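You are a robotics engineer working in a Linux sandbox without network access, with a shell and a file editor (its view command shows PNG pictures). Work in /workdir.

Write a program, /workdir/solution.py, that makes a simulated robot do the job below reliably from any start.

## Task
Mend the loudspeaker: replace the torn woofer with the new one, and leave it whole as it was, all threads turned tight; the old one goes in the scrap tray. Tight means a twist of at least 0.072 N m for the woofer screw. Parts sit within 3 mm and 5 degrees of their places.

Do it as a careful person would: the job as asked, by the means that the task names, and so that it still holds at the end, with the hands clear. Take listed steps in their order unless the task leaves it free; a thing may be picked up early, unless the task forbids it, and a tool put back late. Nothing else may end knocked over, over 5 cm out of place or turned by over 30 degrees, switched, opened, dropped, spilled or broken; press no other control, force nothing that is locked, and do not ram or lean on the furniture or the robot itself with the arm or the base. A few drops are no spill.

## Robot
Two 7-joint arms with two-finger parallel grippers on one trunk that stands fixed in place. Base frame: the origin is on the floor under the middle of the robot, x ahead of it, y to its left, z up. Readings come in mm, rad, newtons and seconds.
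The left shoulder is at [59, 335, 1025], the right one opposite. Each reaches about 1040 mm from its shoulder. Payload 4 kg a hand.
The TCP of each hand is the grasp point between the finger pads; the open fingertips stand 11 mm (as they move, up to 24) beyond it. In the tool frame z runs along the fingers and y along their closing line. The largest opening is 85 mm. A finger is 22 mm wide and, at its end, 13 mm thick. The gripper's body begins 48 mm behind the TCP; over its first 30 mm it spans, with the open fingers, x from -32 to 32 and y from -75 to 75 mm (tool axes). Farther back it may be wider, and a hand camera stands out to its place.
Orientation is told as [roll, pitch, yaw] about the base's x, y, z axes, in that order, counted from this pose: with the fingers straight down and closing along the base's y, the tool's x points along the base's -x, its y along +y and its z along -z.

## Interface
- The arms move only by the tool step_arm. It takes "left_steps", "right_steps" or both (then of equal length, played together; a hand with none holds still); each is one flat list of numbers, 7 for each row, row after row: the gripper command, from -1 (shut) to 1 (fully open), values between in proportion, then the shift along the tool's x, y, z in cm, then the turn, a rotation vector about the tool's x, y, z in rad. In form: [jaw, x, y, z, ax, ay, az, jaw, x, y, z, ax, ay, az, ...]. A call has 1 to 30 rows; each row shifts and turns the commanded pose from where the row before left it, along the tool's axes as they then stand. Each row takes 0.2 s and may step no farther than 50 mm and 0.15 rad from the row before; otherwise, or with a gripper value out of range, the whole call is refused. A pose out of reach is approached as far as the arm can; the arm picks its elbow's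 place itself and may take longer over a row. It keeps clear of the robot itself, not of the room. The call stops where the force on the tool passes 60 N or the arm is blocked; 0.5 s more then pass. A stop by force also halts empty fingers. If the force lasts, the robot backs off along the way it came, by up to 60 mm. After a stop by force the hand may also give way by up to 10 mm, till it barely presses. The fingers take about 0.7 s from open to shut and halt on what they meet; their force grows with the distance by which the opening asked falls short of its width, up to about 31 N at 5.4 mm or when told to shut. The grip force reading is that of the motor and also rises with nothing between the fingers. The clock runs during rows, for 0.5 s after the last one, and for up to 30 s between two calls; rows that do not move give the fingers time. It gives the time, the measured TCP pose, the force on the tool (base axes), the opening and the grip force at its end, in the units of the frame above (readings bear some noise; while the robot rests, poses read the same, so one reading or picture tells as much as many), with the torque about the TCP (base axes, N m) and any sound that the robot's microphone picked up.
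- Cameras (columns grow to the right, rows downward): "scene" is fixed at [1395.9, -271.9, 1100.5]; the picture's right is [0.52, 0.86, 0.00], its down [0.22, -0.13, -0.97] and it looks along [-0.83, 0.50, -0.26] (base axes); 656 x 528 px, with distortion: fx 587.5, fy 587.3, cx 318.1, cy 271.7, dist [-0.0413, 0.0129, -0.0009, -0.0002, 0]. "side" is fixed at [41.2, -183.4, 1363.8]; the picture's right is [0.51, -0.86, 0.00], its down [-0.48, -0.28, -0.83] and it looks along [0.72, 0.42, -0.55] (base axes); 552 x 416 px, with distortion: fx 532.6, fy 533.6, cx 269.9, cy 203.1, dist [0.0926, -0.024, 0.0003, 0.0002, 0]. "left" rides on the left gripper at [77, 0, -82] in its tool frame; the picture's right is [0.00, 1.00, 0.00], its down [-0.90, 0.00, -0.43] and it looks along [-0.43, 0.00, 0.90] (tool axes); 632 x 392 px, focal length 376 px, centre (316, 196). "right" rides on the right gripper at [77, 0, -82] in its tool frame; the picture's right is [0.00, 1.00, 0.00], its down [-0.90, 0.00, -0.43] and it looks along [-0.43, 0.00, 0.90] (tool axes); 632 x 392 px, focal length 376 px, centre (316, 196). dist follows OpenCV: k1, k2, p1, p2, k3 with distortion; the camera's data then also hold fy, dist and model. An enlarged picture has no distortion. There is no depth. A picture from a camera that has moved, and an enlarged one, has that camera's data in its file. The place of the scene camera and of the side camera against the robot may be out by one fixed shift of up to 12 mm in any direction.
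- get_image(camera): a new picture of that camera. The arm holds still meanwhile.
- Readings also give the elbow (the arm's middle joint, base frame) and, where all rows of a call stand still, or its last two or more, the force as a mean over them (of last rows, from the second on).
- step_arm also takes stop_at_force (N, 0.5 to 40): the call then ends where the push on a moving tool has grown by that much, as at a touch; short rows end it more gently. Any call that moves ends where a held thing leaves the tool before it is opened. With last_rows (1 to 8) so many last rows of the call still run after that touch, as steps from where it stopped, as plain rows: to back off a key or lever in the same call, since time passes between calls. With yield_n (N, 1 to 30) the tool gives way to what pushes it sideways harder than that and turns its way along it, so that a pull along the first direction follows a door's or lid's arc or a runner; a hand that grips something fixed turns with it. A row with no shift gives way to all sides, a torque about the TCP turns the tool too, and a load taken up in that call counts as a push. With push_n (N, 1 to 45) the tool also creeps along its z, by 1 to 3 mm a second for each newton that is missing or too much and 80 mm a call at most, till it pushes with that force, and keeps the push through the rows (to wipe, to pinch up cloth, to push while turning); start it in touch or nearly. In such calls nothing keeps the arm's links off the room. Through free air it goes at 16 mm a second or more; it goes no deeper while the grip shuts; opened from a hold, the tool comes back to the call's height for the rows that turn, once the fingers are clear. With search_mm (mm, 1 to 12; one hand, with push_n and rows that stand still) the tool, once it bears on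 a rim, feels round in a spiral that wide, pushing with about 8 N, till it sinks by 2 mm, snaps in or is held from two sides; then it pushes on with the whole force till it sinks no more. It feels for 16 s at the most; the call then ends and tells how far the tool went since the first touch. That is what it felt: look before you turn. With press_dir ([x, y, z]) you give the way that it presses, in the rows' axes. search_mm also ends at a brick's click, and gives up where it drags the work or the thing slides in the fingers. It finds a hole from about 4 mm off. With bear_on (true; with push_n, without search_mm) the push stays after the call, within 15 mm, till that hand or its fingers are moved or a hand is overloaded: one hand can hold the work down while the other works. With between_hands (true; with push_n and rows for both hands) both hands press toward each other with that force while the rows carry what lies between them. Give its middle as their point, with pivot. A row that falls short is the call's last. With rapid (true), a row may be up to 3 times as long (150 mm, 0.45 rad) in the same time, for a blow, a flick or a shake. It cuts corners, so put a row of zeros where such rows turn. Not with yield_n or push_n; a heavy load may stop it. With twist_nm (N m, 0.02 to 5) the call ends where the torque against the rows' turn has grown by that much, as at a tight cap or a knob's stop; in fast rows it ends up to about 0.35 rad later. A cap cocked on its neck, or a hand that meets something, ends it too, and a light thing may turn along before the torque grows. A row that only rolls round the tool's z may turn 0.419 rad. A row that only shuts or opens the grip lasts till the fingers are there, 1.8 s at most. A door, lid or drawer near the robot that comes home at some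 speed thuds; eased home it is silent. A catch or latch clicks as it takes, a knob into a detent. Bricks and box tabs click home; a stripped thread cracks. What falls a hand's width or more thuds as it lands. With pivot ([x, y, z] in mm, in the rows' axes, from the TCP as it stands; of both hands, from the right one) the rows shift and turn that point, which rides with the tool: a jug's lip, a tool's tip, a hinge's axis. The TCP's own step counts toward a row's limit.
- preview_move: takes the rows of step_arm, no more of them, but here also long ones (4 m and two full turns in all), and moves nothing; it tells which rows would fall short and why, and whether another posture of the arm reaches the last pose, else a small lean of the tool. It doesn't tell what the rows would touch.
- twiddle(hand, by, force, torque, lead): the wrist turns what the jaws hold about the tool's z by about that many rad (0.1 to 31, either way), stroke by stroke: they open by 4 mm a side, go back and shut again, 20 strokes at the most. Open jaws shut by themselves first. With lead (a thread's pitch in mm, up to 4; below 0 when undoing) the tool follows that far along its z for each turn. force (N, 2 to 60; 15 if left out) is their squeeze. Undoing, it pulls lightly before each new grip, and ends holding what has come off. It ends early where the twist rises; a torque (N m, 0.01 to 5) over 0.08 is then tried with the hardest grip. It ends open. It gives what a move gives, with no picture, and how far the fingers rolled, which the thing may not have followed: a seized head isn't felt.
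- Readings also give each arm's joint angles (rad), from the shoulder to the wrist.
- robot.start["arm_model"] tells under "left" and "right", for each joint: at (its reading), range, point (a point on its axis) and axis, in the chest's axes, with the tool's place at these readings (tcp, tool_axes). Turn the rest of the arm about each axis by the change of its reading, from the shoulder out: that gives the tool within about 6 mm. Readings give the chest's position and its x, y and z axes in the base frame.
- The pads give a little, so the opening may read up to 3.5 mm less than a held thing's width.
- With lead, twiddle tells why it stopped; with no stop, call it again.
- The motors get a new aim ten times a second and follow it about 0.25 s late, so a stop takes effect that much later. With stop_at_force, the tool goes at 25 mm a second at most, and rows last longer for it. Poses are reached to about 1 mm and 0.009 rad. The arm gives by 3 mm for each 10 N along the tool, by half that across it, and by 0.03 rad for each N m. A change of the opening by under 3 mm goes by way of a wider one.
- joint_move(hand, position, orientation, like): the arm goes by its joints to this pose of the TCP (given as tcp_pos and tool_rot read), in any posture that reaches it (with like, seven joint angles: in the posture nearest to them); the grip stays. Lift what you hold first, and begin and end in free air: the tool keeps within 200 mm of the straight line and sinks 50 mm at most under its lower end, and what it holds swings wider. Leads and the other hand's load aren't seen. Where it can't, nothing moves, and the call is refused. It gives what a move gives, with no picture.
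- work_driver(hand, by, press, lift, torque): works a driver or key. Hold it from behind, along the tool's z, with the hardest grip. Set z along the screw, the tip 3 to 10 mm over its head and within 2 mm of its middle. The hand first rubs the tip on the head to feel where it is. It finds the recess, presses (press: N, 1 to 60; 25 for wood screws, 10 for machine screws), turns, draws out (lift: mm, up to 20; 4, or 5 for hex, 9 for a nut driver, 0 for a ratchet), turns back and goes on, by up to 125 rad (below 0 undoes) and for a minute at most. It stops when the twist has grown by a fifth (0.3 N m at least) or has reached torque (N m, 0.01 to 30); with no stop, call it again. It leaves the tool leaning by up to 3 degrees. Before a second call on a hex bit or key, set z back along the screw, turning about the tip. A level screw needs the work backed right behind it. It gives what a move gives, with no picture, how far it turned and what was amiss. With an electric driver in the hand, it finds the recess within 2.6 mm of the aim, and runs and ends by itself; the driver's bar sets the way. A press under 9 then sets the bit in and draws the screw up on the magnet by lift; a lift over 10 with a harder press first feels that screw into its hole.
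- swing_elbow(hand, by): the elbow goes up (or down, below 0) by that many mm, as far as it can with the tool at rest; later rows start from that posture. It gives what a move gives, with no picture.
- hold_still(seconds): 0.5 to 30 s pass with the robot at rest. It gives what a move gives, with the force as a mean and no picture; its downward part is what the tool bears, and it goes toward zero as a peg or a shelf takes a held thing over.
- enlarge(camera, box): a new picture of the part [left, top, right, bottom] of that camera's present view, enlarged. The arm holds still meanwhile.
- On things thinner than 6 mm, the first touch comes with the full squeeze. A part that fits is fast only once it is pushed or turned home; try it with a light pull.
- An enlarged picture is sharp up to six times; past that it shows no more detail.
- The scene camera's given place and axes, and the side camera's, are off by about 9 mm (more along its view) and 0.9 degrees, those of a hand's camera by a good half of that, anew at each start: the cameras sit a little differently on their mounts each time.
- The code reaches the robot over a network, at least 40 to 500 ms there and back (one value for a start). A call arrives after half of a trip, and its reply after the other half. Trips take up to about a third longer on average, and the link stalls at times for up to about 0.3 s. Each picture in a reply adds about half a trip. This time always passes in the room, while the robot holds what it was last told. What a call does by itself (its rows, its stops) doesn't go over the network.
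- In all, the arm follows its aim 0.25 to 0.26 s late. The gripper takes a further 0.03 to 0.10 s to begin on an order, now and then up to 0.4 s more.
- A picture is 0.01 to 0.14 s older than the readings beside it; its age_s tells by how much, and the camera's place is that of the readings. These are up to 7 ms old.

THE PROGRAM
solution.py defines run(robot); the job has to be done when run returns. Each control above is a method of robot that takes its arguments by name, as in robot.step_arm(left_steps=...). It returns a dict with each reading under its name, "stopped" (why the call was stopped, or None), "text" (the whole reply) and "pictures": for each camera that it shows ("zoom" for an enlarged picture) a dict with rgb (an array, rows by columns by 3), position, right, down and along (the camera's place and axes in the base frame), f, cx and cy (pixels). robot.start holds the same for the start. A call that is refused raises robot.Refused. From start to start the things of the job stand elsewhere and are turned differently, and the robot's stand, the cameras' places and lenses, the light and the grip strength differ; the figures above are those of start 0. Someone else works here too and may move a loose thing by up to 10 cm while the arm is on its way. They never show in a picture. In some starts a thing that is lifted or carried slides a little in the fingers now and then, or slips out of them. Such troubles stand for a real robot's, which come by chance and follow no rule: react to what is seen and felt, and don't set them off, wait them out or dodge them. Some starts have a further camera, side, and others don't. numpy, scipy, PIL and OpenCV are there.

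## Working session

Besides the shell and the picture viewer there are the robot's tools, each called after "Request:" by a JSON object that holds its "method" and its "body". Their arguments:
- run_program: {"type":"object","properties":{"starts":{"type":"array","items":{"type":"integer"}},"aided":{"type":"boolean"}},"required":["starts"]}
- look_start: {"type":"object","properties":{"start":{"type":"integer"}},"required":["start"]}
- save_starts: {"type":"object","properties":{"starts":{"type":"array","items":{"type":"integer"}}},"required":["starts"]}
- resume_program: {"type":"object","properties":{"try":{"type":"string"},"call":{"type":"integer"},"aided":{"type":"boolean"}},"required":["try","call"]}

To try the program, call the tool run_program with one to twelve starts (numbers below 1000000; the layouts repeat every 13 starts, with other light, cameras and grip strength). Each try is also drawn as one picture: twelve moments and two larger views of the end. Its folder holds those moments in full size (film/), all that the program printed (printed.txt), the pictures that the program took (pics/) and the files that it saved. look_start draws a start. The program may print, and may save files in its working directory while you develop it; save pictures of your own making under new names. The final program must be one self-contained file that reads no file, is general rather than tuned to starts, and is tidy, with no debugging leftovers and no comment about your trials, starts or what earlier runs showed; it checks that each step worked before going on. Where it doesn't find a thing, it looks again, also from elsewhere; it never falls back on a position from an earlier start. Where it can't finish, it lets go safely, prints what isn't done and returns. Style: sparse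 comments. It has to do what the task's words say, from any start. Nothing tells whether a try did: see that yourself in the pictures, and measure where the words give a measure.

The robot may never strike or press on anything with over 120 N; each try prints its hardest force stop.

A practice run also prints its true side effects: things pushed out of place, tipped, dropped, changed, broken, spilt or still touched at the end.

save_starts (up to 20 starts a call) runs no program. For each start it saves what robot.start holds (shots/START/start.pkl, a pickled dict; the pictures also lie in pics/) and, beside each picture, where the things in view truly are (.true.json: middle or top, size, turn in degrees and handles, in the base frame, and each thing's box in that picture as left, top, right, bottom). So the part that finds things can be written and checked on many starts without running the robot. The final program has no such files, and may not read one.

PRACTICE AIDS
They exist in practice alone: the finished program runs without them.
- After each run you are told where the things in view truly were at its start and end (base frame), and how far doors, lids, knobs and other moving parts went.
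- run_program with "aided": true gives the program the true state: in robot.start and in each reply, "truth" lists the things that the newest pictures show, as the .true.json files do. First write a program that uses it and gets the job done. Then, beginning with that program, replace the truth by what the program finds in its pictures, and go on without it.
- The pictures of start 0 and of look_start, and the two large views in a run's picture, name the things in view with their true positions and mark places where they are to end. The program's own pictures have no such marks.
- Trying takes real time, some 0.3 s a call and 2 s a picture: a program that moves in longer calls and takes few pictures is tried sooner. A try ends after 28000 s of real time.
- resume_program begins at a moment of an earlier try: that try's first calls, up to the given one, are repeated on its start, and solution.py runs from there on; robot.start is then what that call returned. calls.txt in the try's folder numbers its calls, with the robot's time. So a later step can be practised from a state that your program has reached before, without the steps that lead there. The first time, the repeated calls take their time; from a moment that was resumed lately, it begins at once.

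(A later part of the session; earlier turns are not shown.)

```bash
cd /workdir && ls src src_v66 dev | head -80 && wc -l src/* && diff <(cat src_v66/*.py) <(cat src/*.py) | head -250
```

```text
dev:
base.py
build.sh
calsim.py
cams.py
carry.py
drv.py
e1.py
e10.py
e11.py
e12.py
e13.py
e2.py
e3.py
e4.py
e5.py
e6.py
e7.py
e8.py
e9.py
heads.py
job.py
keep_solution.py
kin.py
lg.sh
ls.sh
mkres.py
mont.py
mot.py
mounts.pkl
r1.py
r2.py
reach.py
retry.py
shim.py
show.py
slides.py
solution_v66_clean.py
strip.py
sub.py
sum.py
t1.py
t10.py
t2.py
t3.py
t4.py
t5.py
t6.py
t7.py
t8.py
t9.py
tw.sh
v.py
w1.py
w2.py
w3.py
w4.py
w5.py
w6.py
w7.py
w8.py
w9.py
x1.py
x10.py
x11.py
x12.py
x13.py
x14.py
x2.py
x3.py
x4.py
x5.py
x6.py
x7.py
x8.py
x9.py
x_drv.py
x_lean.py
y1.py
y10.py
  107 src/a_geo.py
  201 src/b_vis.py
  129 src/c_arm.py
  952 src/d_job.py
 1389 total
25c25,26
< DRIVER_LENGTH, DRIVER_GRIP, BAR_HEIGHT, SCREW_LENGTH, SCREW_GRIP, PITCH = 220.25, 197, 102, 16, 13.5, 0.8
---
> DRIVER_LENGTH, DRIVER_GRIP, DRIVER_MIDDLE, DRIVER_WIDTH, BAR_HEIGHT = 220.25, 197, 166, 42, 102
> SCREW_LENGTH, SCREW_GRIP, PITCH = 16, 13.5, 0.8
47a49,52
> def unit(vector):
>     return vector / np.linalg.norm(vector)
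> 
> 
108a114
> BLUE = np.array([0.0, 0.0, 1.0])
156a163,165
> LYING_SHAFT = np.vstack([line(2.9 * side + 84 * X, 2.9 * side + 156 * X, side, -BLUE, 4) for side in (Y, -Y)])
> LYING_DRIVER = np.vstack([LYING_SHAFT, rectangle(108, DRIVER_WIDTH, -RED, 3, 6, (0, 0, 18))])
> LYING_DRIVER_ASLANT = np.vstack([LYING_SHAFT, rectangle(108, 53, -RED, 3, 10)])
615c624
<     def feed(self, point, goal, R, height, slack, force, tries):
---
>     def feed(self, point, goal, R, height, slack, force, offsets):
618c627
<         for offset in around(0.8, tries):
---
>         for offset in offsets:
650c659,662
<                 self.find_driver()
---
>                 try:
>                     self.find_driver()
>                 except Trouble:
>                     self.recover_driver()
813a826,908
>     # A fallen driver
> 
>     def search_fallen_driver(self, view, middle, reach=260):
>         spots = [level(middle, self.table + ground + DRIVER_WIDTH / 2) for ground in (0, 65, CABINET_HEIGHT)]
>         return best_of((view.search(LYING_DRIVER, spot, reach, np.arange(0, 360, 6) * DEG, 3) for spot in spots), 0.4)
> 
>     def sight_fallen_driver(self, place, slant):
>         """Look from above or aslant from one side; gives the camera's place and the lying driver's best fit."""
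>         roll, middle = rot(slant * DEG * place.R[:, 0]), place.at(55)
>         self.travel(self.viewpoint(middle, roll @ self.overhead(middle, 20), 360, row=150), slack=60)
>         view, outline = self.enlarged(middle, 140), LYING_DRIVER_ASLANT if slant else LYING_DRIVER
>         place = not slant and self.search_fallen_driver(view, place.origin, 60) or place
>         fits = [view.settle_free(outline, place.at(z=z), roll @ place.R @ rot(tilt * DEG * Y), (12, 4, 1.5, 1), 0.02)
>                 for z in (0, -20, 20) for tilt in (0, 12, -12, 26, -26)]
>         return view.eye, *max(fits, key=lambda fit: fit[2])
> 
>     def find_fallen_driver(self):
>         """The driver's middle and its direction from tip to top; two views each give a plane that it lies in."""
>         place = self.scan('the electric driver', (460, 90), DRIVER_WIDTH, self.search_fallen_driver)
>         eye, origin, R, support = self.sight_fallen_driver(place, 0)
>         sights = [self.sight_fallen_driver(Place(origin, bearing(R[:, 0])), slant) for slant in (27, -27)]
>         other_eye, other_origin, Q, other_support = max(sights, key=lambda sight: sight[3])
>         if min(support, other_support) < 0.45:
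>             raise Slipped('the fallen driver cannot be made out')
>         normal, rays = np.cross(other_origin - other_eye, Q[:, 0]), origin - eye + [ZERO, 100 * R[:, 0]]
>         middle, shaft = (eye + ray * ((other_eye - eye) @ normal) / (ray @ normal) for ray in rays)
>         return middle, unit(middle - shaft)
> 
>     def stand_driver(self, yaw):
>         """Grip the fallen driver's sides and bring it into its hole, with the hand pointing toward that yaw."""
>         hand, (middle, along) = self.hand, self.find_fallen_driver()
>         toward, pitch, target = bearing(-along), np.arcsin(along[2]), middle - 2 * UP
>         R = self.roomiest([rot(roll * DEG * along) @ attitude(toward + turn, lean * DEG - pitch, toward)
>                            for roll in (0, 15, -15) for lean in (30, 15, 0) for turn in (0, np.pi)],
>                           *(target + side * heading(toward + np.pi / 2) for side in (15, -15)))
>         hand.set_jaw(58)
>         self.travel((target - R @ FINGERTIPS - 50 * R[:, 2], R))
>         hand.feel(50 * R[:, 2], 5, 4)
>         if np.linalg.norm(hand.at(FINGERTIPS) - target) > 9 or not 38 < hand.grip(0) < 53:
>             hand.release(62, 40)
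>             raise Slipped('the fallen driver could not be gripped')
>         hand.holding = 'fallen driver'
>         position, R = hand.pose()
>         axis = unit(R.T @ along * [1, 0, 1])
>         across = Y * np.sign(axis[0])
>         self.tip = R.T @ (middle - DRIVER_MIDDLE * along - position) * [1, 0, 1]
>         self.driver_axes = np.array([np.cross(across, axis), across, axis]).T
>         hand.go(hand.above(ZERO, self.table + 330), step=20)
>         self.travel((self.dock.at(z=30) - self.upright(yaw) @ self.tip, self.upright(yaw)), self.tip, 200)
>         offsets = [step * heading(yaw) for step in (0, 4, -4, 8, -8, 12, -12, 16, -16)] + around(4, 5)[1:]
>         if not self.feed(self.tip, self.dock.at(z=-20), self.upright(yaw), 27, 5, 6, offsets):
>             self.travel((position + 20 * UP, R), ZERO, 380)
>             self.set_down()
>             raise Slipped('the fallen driver did not go into its block')
>         hand.feel((19 - HOLE_DEPTH) * UP, 6, 3)
>         hand.release(70, 90)
> 
>     def turn_driver_home(self, yaw):
>         """Turn the driver that stands at that yaw, a quarter at a time, till its panel faces as it did."""
>         hand, home, tip = self.hand, self.dock.yaw + np.pi, self.dock.at(z=-HOLE_DEPTH)
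>         for turn in wrap(home - yaw, np.pi / 2), np.pi / 2, np.pi / 2, np.pi / 2:
>             self.travel((tip + (DRIVER_LENGTH + 27) * UP, attitude(home - turn)))
>             if not hand.feel(-46 * UP, 5, 5) and hand.grip(0) > 38:
>                 hand.go((hand.aim[0], attitude(home)))
>             hand.release(70, 50)
>             self.travel((tip + (DRIVER_LENGTH + 27) * UP, attitude(home, 24 * DEG)))
>             if self.picture().settle_free(DRIVER, tip, self.dock.R, (6, 2, 0.7), 0.02)[2] > 0.7:
>                 return
>         raise Trouble('the driver does not stand in its block as it did')
> 
>     def recover_driver(self):
>         for _ in range(4):
>             self.get_ready()
>             self.travel(self.viewpoint(self.dock.origin, attitude(radial(self.dock.origin) + 0.5), 260))
>             hole = self.enlarged(self.dock.origin, 80).search(BLOCK_HOLE, self.dock.origin, 60, [0], 0.5)
>             if hole.support > 0.6:
>                 self.dock = Place(hole.origin, self.dock.yaw)
>             with suppress(Slipped):
>                 self.stand_driver(60 * DEG)
>                 self.get_ready()
>                 return self.turn_driver_home(60 * DEG)
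>         raise Trouble('the fallen driver could not be put back')
> 
919c1014
<                 if not self.feed(tip, goal, R, 9, 1.5, 1.5 + 0.6 * attempt, 13):
---
>                 if not self.feed(tip, goal, R, 9, 1.5, 1.5 + 0.6 * attempt, around(0.8, 13)):
1190c1285
<             if self.feed(held[0], goal, R, 5, 0.6 + 0.15 * attempt, 2, 5):
---
>             if self.feed(held[0], goal, R, 5, 0.6 + 0.15 * attempt, 2, around(0.8, 5)):
```

```bash
cd /workdir && cp dev/solution_v66_clean.py solution.py && cat src/a_geo.py src/b_vis.py src/c_arm.py
```

```text
"""Replace the loudspeaker's torn woofer, using the left hand and its camera; the right hand flips the driver's bar."""
from contextlib import suppress
from typing import NamedTuple

import cv2
import numpy as np
from scipy.optimize import least_squares
from scipy.spatial.transform import Rotation

X, Y, UP = np.eye(3)
ZERO = np.zeros(3)
FLIP = np.diag([-1.0, 1.0, -1.0])
SHOULDER = np.array([60.0, 335.0, 1025.0])
DEG = np.pi / 180
QUARTER_TURN = np.arange(0, 90, 6) * DEG
CAMERA_AT = np.array([76.9, 0.0, -81.6])
CAMERA_AXES = np.array([[0, 1, 0], [-0.90259, 0, -0.43051], [-0.43051, 0, 0.90259]]).T
FINGERTIPS, FINGER_CORNER = np.array([0.0, 0.0, 22.0]), np.array([-11.0, 0.0, 22.0])
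WRIST, REACH = np.array([0.0, 0.0, -309.0]), 726
HAND_BALLS = np.array([[0, 42, -55, 20], [0, -42, -55, 20], [0, 0, -90, 45], [0, 0, -150, 46], [0, 0, -215, 48],
                       [70, 0, -95, 24], [50, 0, -150, 36]])

# Sizes of the parts in mm. The cabinet's own frame lies on its upper face, in the middle of the woofer.
CABINET_HEIGHT, WOOFER_HEIGHT, BLOCK_HEIGHT, TRAY_HEIGHT, TRAY_FLOOR, HOLE_DEPTH = 130, 51, 70, 30, 4, 64
DRIVER_LENGTH, DRIVER_GRIP, DRIVER_MIDDLE, DRIVER_WIDTH, BAR_HEIGHT = 220.25, 197, 166, 42, 102
SCREW_LENGTH, SCREW_GRIP, PITCH = 16, 13.5, 0.8
FLANGE, TIGHT_HEAD, LOOSE_HEAD, LYING_HEIGHT = 1, 5, 10, 47
PROOF_TWIST = 0.13
CORNERS = [(-39, 39), (39, -39), (39, 39), (-39, -39)]
PARKING = {(-39, 39): (-55, 136), (39, 39): (55, 136), (39, -39): (55, 86), (-39, -39): (-55, 86)}


class Trouble(Exception):
    pass


class Slipped(Trouble):
    pass


def rot(vector):
    return Rotation.from_rotvec(vector).as_matrix()


def rotvec(R):
    return Rotation.from_matrix(R).as_rotvec()


def unit(vector):
    return vector / np.linalg.norm(vector)


def heading(angle):
    return np.array([np.cos(angle), np.sin(angle), 0.0])


def bearing(vector):
    return np.arctan2(vector[1], vector[0])


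def level(point, z):
    return np.array([point[0], point[1], z], float)


def apart(a, b):
    return np.hypot(a[0] - b[0], a[1] - b[1])


def wrap(angle, period=2 * np.pi):
    return (angle + period / 2) % period - period / 2


def radial(point, shoulder=SHOULDER):
    return bearing(point - shoulder)


def attitude(yaw, lean=0.0, toward=None):
    """Fingers down and turned by yaw, then swung by lean toward a heading (the yaw itself if none)."""
    swing = np.cross(heading(yaw if toward is None else toward), UP)
    return rot(lean * swing) @ rot(yaw * UP) @ FLIP


def best_of(places, enough=0.0):
    return max((place for place in places if place and place.support >= enough), key=lambda p: p.support, default=None)


def around(step, count):
    """No offset first, then rings of offsets."""
    rings = [step * ring * heading(k * np.pi / (2 * ring) + k % 2 * np.pi * (ring == 2))
             for ring in (1, 2) for k in range(4 * ring)]
    return ([ZERO] + rings)[:count]


class Place:
    """Where a level thing stands: a point of it and its turn about the vertical."""

    def __init__(self, origin, yaw, support=0.0):
        self.origin, self.yaw, self.support = np.array(origin, float), yaw, support
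        self.R = rot(yaw * UP)

    def at(self, x=0.0, y=0.0, z=0.0):
        return self.origin + self.R @ [x, y, z]

    def local(self, point):
        return self.R.T @ (point - self.origin)


# An outline has one row for each edge point: its place, the direction across the edge, the direction
# along it, and the mix of red, green and blue that rises across it (none where any change will do).
LIGHT = np.array([1.0, 1.0, 1.0]) / 3
WARM = np.array([1.0, 0.0, -1.0])
BROWN = np.array([0.7, 0.0, -1.4])
RED = np.array([1.0, -1.0, 0.0])
BLUE = np.array([0.0, 0.0, 1.0])
ANY = ZERO


def line(a, b, across, rise, step, inset=0.0):
    length = np.linalg.norm(np.subtract(b, a))
    along, count = np.subtract(b, a) / length, max(2, round((length - 2 * inset) / step))
    spaced = inset + (np.arange(count) + 0.5) / count * (length - 2 * inset)
    return np.array([[*(a + s * along), *across / np.linalg.norm(across), *along, *rise] for s in spaced])


def polygon(corners, rise, step, inset=0.0, normal=UP):
    """Sides of a polygon that runs anticlockwise about normal; rise grows outward."""
    sides = zip(np.array(corners, float), np.roll(corners, -1, 0))
    return np.vstack([line(a, b, np.cross(b - a, normal), rise, step, inset) for a, b in sides])


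def rectangle(width, depth, rise, step, inset=0.0, middle=(0, 0, 0)):
    corners = np.array([[1, 1, 0], [-1, 1, 0], [-1, -1, 0], [1, -1, 0]]) * [width / 2, depth / 2, 0]
    return polygon(corners + middle, rise, step, inset)


def circle(radius, rise, count, middle=(0, 0, 0)):
    turns = np.arange(count) * 2 * np.pi / count
    return np.array([[*(middle + radius * heading(a)), *heading(a), *heading(a + np.pi / 2), *rise] for a in turns])


def plus(reach, half, rise, z=0.0):
    arm = np.array([[reach, -half, z], [reach, half, z], [half, half, z]])
    return polygon(np.vstack([arm @ rot(k * np.pi / 2 * UP).T for k in range(4)]), rise, 0.7, 0.6)


def lying_woofer():
    """The woofer on its side, with its plug toward +x, as it shows from above."""
    edges = [circle(29, WARM, 48, (0, 0, -51))[15:34]]
    edges[0][:, 3:6] = -UP
    for side in (Y, -Y):
        edges += [line(30 * side - 48 * UP, 30 * side - 32 * UP, side, WARM, 2),
                  line(49 * side - 42 * X - 2 * UP, 49 * side + 42 * X - 2 * UP, side, WARM, 7),
                  line(34 * side - 49 * X - 4 * UP, 46 * side - 49 * X - 4 * UP, -UP, WARM, 2),
                  line(16 * side + 49 * X, 44 * side + 49 * X, UP, WARM, 4)]
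    edges = np.vstack(edges)
    edges[:, :9] = (edges[:, :9].reshape(-1, 3) @ rot(68 * DEG * Y).T).reshape(-1, 9)
    return edges


CROSS = plus(5, 1.12, -Y)
PANEL = polygon([[21.1, -13, 126], [21.1, 13, 126], [21.1, 13, 190], [21.1, -13, 190]], X, 1, 1.5, X)
DRIVER = np.vstack([PANEL, plus(5, 1.12, -Y, DRIVER_LENGTH)])
LYING_SHAFT = np.vstack([line(2.9 * side + 84 * X, 2.9 * side + 156 * X, side, -BLUE, 4) for side in (Y, -Y)])
LYING_DRIVER = np.vstack([LYING_SHAFT, rectangle(108, DRIVER_WIDTH, -RED, 3, 6, (0, 0, 18))])
LYING_DRIVER_ASLANT = np.vstack([LYING_SHAFT, rectangle(108, 53, -RED, 3, 10)])
BLOCK_HOLE = circle(5.5, LIGHT, 24)
SCREW_HEAD = circle(2.85, LIGHT, 32)
SCREW = np.vstack([circle(2.8, LIGHT, 24, SCREW_LENGTH * UP), circle(3.55, -LIGHT, 24, SCREW_LENGTH * UP),
                   circle(2.35, ANY, 36, 0.9 * UP)[np.arange(-6, 7)],
                   *(line(2.43 * side + 1.5 * UP, 2.43 * side + 6.5 * UP, side, ANY, 0.6) for side in (Y, -Y))])
CONE = circle(34.15, WARM, 72)
WOOFER = np.vstack([CONE, rectangle(97.8, 97.8, X + WARM / 2, 3, 9)])
LYING_WOOFER = lying_woofer()
BOX = np.vstack([circle(33.3, LIGHT, 60, (0, 102, 1.5)), rectangle(150, 230, BROWN, 6, 3, (0, 40, 0))])
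CABINET = np.vstack([BOX, rectangle(100, 100, LIGHT, 5, 8, (0, 0, 0.5))])
OPEN_CABINET = np.vstack([BOX] + [circle(4, -WARM, 16, (x, y, -3)) for x, y in CORNERS])
TRAY = rectangle(170, 170, -RED, 6, 15)


class Mount(NamedTuple):
    """How the left hand's camera sits."""
    seat: np.ndarray = CAMERA_AT  # its told place, in the tool's axes
    bias: np.ndarray = ZERO  # what the arm's readings add to its told places
    shift: np.ndarray = ZERO  # its true place and turn from the told ones, in its own axes
    turn: np.ndarray = ZERO


class View:
    """A picture of the left hand's camera."""

    def __init__(self, picture, mount):
        axes = Rotation.from_matrix(np.array([picture[k] for k in ('right', 'down', 'along')]).T).as_matrix()
        told = picture['position'] + mount.bias
        self.eye, self.axes = told + axes @ mount.shift, axes @ rot(mount.turn)
        self.tool_axes = axes @ CAMERA_AXES.T
        self.tcp = told - self.tool_axes @ mount.seat
        self.f = picture['f']
        self.centre = np.array([picture['cx'], picture['cy']]) - 0.5
        self.rgb = cv2.GaussianBlur(np.float32(picture['rgb']), (0, 0), 0.8)

    def pixel(self, points):
        v = (points - self.eye) @ self.axes
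        return self.centre + self.f * v[..., :2] / np.maximum(v[..., 2:], 1.0)

    def in_hand(self, origin, R):
        return self.tool_axes.T @ (origin - self.tcp), self.tool_axes.T @ R

    def in_room(self, origin, R):
        return self.tcp + self.tool_axes @ origin, self.tool_axes @ R

    def sample(self, pixels):
        pixels = np.float32(np.clip(pixels, -9, 9999))
        return cv2.remap(self.rgb, pixels[..., 0], pixels[..., 1], cv2.INTER_LINEAR, borderValue=(np.nan,) * 3)

    def from_above(self, middle, reach, grain):
        """The level plane through middle as a map: rows run along y, columns along x."""
        steps = np.arange(-round(reach / grain), round(reach / grain) + 1) * grain
        points = middle + steps[None, :, None] * X + steps[:, None, None] * Y
        return self.sample(self.pixel(points)), points

    def edges(self, points, along, across, rise, reach):
        """For each point, the strongest edge within reach (mm): its pixel, its normal and its contrast."""
        at = self.pixel(points)
        tangent = self.pixel(points + 0.1 * along) - at
        normal = tangent[:, ::-1] * [1, -1] / np.linalg.norm(tangent, axis=1, keepdims=True)
        scale = np.sum((self.pixel(points + 0.1 * across) - at) * normal, 1) * 10
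        normal *= np.sign(scale)[:, None]
        half = int(np.clip(2 * reach * np.median(abs(scale)), 4, 120)) + 3
        steps = np.arange(-half, half + 1) / 2
        rgb = self.sample(at[:, None] + steps[None, :, None] * normal[:, None])
        seen = ~np.isnan(rgb).any((1, 2))
        rgb = np.nan_to_num(rgb)
        change = rgb[:, 4:] - rgb[:, :-4]
        slope = np.where(rise.any(1)[:, None], np.einsum('nmc,nc->nm', change, rise), abs(change).max(2))
        rows, best = np.arange(len(at)), slope[:, 1:-1].argmax(1) + 1
        a, b, c = (slope[rows, best + k] for k in (-1, 0, 1))
        offset = steps[best + 2] + np.clip((a - c) / np.minimum(a - 2 * b + c, -1e-6), -1, 1) / 4
        contrast = b / (rgb[rows, best + 2].mean(1) + 15) * (seen & (b >= a) & (b >= c))
        return at + offset[:, None] * normal, normal, contrast, abs(scale)

    def fit(self, outline, pose, guess, reaches, stiffness=0.0):
        """Adjust the numbers that pose() takes till the outline lies on edges; also gives the share that does."""
        guess = np.array(guess, float)
        numbers = guess
        for reach in reaches:
            origin, R = pose(numbers)
            found, normal, contrast, scale = self.edges(
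                origin + outline[:, :3] @ R.T, outline[:, 6:9] @ R.T, outline[:, 3:6] @ R.T, outline[:, 9:], reach)
            weight = np.clip(contrast / 0.08 - 0.5, 0, 1)
            slack = max(0.4, reach * np.median(scale) / 4)

            def misses(numbers):
                origin, R = pose(numbers)
                return np.sum((self.pixel(origin + outline[:, :3] @ R.T) - found) * normal, 1)

            numbers = least_squares(lambda n: np.append(weight * misses(n), (stiffness + 1e-3) * (n - guess)),
                                    numbers, loss='cauchy', f_scale=slack, x_scale='jac', max_nfev=15).x
        return numbers, np.mean((weight > 0.5) * (abs(misses(numbers)) < np.maximum(0.8, 0.4 * scale)))

    def settle(self, outline, place, reaches=(3, 1.5, 1)):
        """Shift a level outline onto the edges, and turn it too unless it is round."""
        turns = float(np.ptp(np.linalg.norm(outline[:, :2], axis=1)) > 0.1)

        def pose(n):
            return place.origin + level(n, 0), rot((place.yaw + turns * n[2]) * UP)

        numbers, support = self.fit(outline, pose, ZERO, reaches)
        return Place(pose(numbers)[0], place.yaw + turns * numbers[2], support)

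    def settle_free(self, outline, origin, R, reaches, stiffness):
        """As settle, for a thing that may also be tilted, higher or lower."""
        middle = outline[:, :3].mean(0)

        def pose(n):
            turned = R @ rot(n[3:] / 100)
            return origin + R @ (middle + n[:3]) - turned @ middle, turned

        numbers, support = self.fit(outline, pose, np.zeros(6), reaches, stiffness)
        return *pose(numbers), support

    def search(self, outline, middle, reach, yaws, grain):
        """The place within reach of middle, at its height, where the outline fits best."""
        size = int(np.abs(outline[:, :3]).max() * 1.5 / grain) + 2
        rgb, points = self.from_above(middle, reach + size * grain, grain)
        rgb = cv2.GaussianBlur(rgb, (0, 0), 1.0)
        rises, kind = np.unique(outline[:, 9:], axis=0, return_inverse=True)
        fields = []
        for rise in rises:
            slope = np.dstack(np.gradient(rgb @ rise)[::-1])
            slope /= np.linalg.norm(slope, axis=2, keepdims=True) + 0.04 * (rgb.mean(2, keepdims=True) + 15)
            fields.append(np.float32(np.nan_to_num(slope)))
        best = []
        for yaw in yaws:
            R = rot(yaw * UP)
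            rays = middle + outline[:, :3] @ R.T - self.eye
            flat = self.eye - middle + rays * (middle - self.eye)[2] / rays[:, 2:]
            cells = np.clip(np.int32(np.round(flat[:, :2] / grain)) + size, 0, 2 * size)
            score = 0
            for k, field in enumerate(fields):
                stencil, mine = np.zeros((2 * size + 1, 2 * size + 1, 2), np.float32), kind.ravel() == k
                np.add.at(stencil, (cells[mine, 1], cells[mine, 0]), (outline[mine, 3:6] @ R.T)[:, :2])
                score = score + cv2.matchTemplate(field, stencil, cv2.TM_CCORR)
            _, top, _, (column, row) = cv2.minMaxLoc(score)
            best.append((top, yaw, points[row + size, column + size]))
        _, yaw, origin = max(best, key=lambda b: b[0])
        return self.settle(outline, Place(origin, yaw), (2 * grain, grain, min(grain, 1.0)))


class Arm:
    """One arm. sense is the way round that its wrist can turn the hand from pointing away from the shoulder."""

    def __init__(self, robot, side, sense):
        self.robot, self.side, self.sense, self.shoulder = robot, side, sense, SHOULDER * [1, sense, 1]
        self.reading, self.jaw, self.holding = robot.start, 1.0, None
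        self.aim = self.pose()

    def read(self, name):
        return np.array(self.reading[self.side + '_' + name], float)

    def pose(self):
        return self.read('tcp_pos'), Rotation.from_euler('xyz', self.read('tool_rot')).as_matrix() @ FLIP

    def at(self, point):
        position, R = self.pose()
        return position + R @ point

    def yaw_and_swing(self, position, R):
        axis = np.cross(-UP, R[:, 2])
        size = np.linalg.norm(axis)
        swing = axis / max(size, 1e-9) * np.arctan2(size, -R[2, 2])
        middle = radial(position, self.shoulder) + self.sense * 2.6
        return middle + wrap(bearing(rot(-swing) @ R @ FLIP @ X) - middle), swing

    def spare_reach(self, position, R):
        return REACH - np.linalg.norm(position + R @ WRIST - self.shoulder)

    def reachable(self, position, R, point):
        """That pose, leaned outward about point by a few degrees if the arm is too short for it."""
        swing, fixed = np.cross(heading(radial(position, self.shoulder)), UP), position + R @ point
        for lean in np.arange(0, 4.1, 0.5) * DEG:
            Q = rot(lean * swing) @ R
            if self.spare_reach(fixed - Q @ point, Q) > 0:
                break
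        return fixed - Q @ point, Q

    def rows(self, way, step, turn):
        (position, R), rows = self.aim, []
        for goal, Q in way:
            Q = R if Q is None else Q
            (yaw, swing), (new_yaw, new_swing) = self.yaw_and_swing(position, R), self.yaw_and_swing(goal, Q)
            angle = abs(new_yaw - yaw) + np.linalg.norm(new_swing - swing)
            count = int(np.ceil(max(1, np.linalg.norm(goal - position) / step, angle / turn)))
            for t in np.arange(1, count + 1) / count:
                N = rot(swing + t * (new_swing - swing)) @ rot((yaw + t * (new_yaw - yaw)) * UP) @ FLIP
                rows.append([self.jaw, *(R.T @ (goal - position) / count / 10), *rotvec(R.T @ N)])
                R = N
            position = np.array(goal, float)
        self.aim = position, R
        return rows

    def play(self, way=(), step=40, turn=0.14, rest=1, **options):
        """Run through the poses of way; tells why the arm stopped early, if it did."""
        rows = self.rows(way, step, turn) + [[self.jaw, 0, 0, 0, 0, 0, 0]] * rest
        for first in range(0, len(rows), 30):
            steps = [float(v) for row in rows[first:first + 30] for v in row]
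            self.reading = self.robot.step_arm(**{self.side + '_steps': steps}, **options)
            stopped = self.reading['stopped'] or ('out of reach' if 'out of reach' in self.reading['text'] else None)
            if self.holding and (self.read('width') < 3 or 'left the tool' in (stopped or '')):
                lost, self.holding, self.aim = self.holding, None, self.pose()
                raise Slipped(f'the {lost} slipped out of the hand')
            if stopped:
                self.aim = self.pose()
                return stopped
        return None

    def go(self, *way, step=40, trust=0.3, slack=15):
        goal = way[-1][0], next((R for _, R in way[::-1] if R is not None), self.aim[1])
        stopped = self.play(way, step)
        if stopped == 'out of reach':
            stopped = self.play([goal], step)
        position, R = self.pose()
        miss, tilt = position - goal[0], rotvec(R @ goal[1].T)
        if stopped and (stopped != 'out of reach' or np.linalg.norm(miss) > slack):
            raise Trouble(f'the {self.side} arm did not get there: {stopped}')
        if stopped or np.linalg.norm(miss) > 2.5 or np.linalg.norm(tilt) > 0.015:
            trust = 1.0
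        self.aim = goal[0] + trust * miss, rot(trust * tilt) @ goal[1]

    def put(self, point, target, R, within=0.5, tries=4):
        for _ in range(tries):
            self.go(self.reachable(target - R @ point, R, point), step=15, trust=0.5)
            miss = self.at(point) - target
            if np.hypot(*miss[:2]) < within and abs(miss[2]) < 2 * within:
                return

    def feel(self, shift, force, step):
        """Shift till something is touched; tells whether it was."""
        return bool(self.play([(self.aim[0] + shift, None)], step, stop_at_force=force))

    def rise(self, by, step=15):
        self.go((self.aim[0] + by * UP, None), step=step)

    def above(self, point, z):
        """The waypoint straight up that brings point to the height z, unless it is higher already."""
        position, R = self.aim
        return self.reachable(position + max(0.0, z - (position + R @ point)[2]) * UP, R, point)

    def turned(self, point, angle, turn):
        """The waypoints, turn apart, that turn the hand about the vertical through point."""
        position, R = self.aim
        count = int(np.ceil(abs(angle) / turn))
        turns = [rot(angle * k / count * UP) @ R for k in range(1, count + 1)]
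        return [(position + R @ point - Q @ point, Q) for Q in turns]

    def set_jaw(self, width):
        self.jaw = width / 42.5 - 1

    def grip(self, width, rest=4):
        self.set_jaw(width)
        self.play(rest=rest)
        return self.read('width')

    def release(self, width, rise, step=15):
        self.holding = None
        self.grip(width)
        self.rise(rise, step)

    def press(self, force, way=(), **options):
        stopped = self.play(way, push_n=force, press_dir=[float(v) for v in self.pose()[1].T @ -UP], **options)
        self.aim = self.pose()[0], self.aim[1]
        return stopped

    def twist(self, point, angle, turn, force, torque):
        """Press down and turn about the vertical through point; tells whether that torque came up."""
        return 'torque' in (self.press(force, self.turned(point, angle, turn), rest=0, twist_nm=torque) or '')
```

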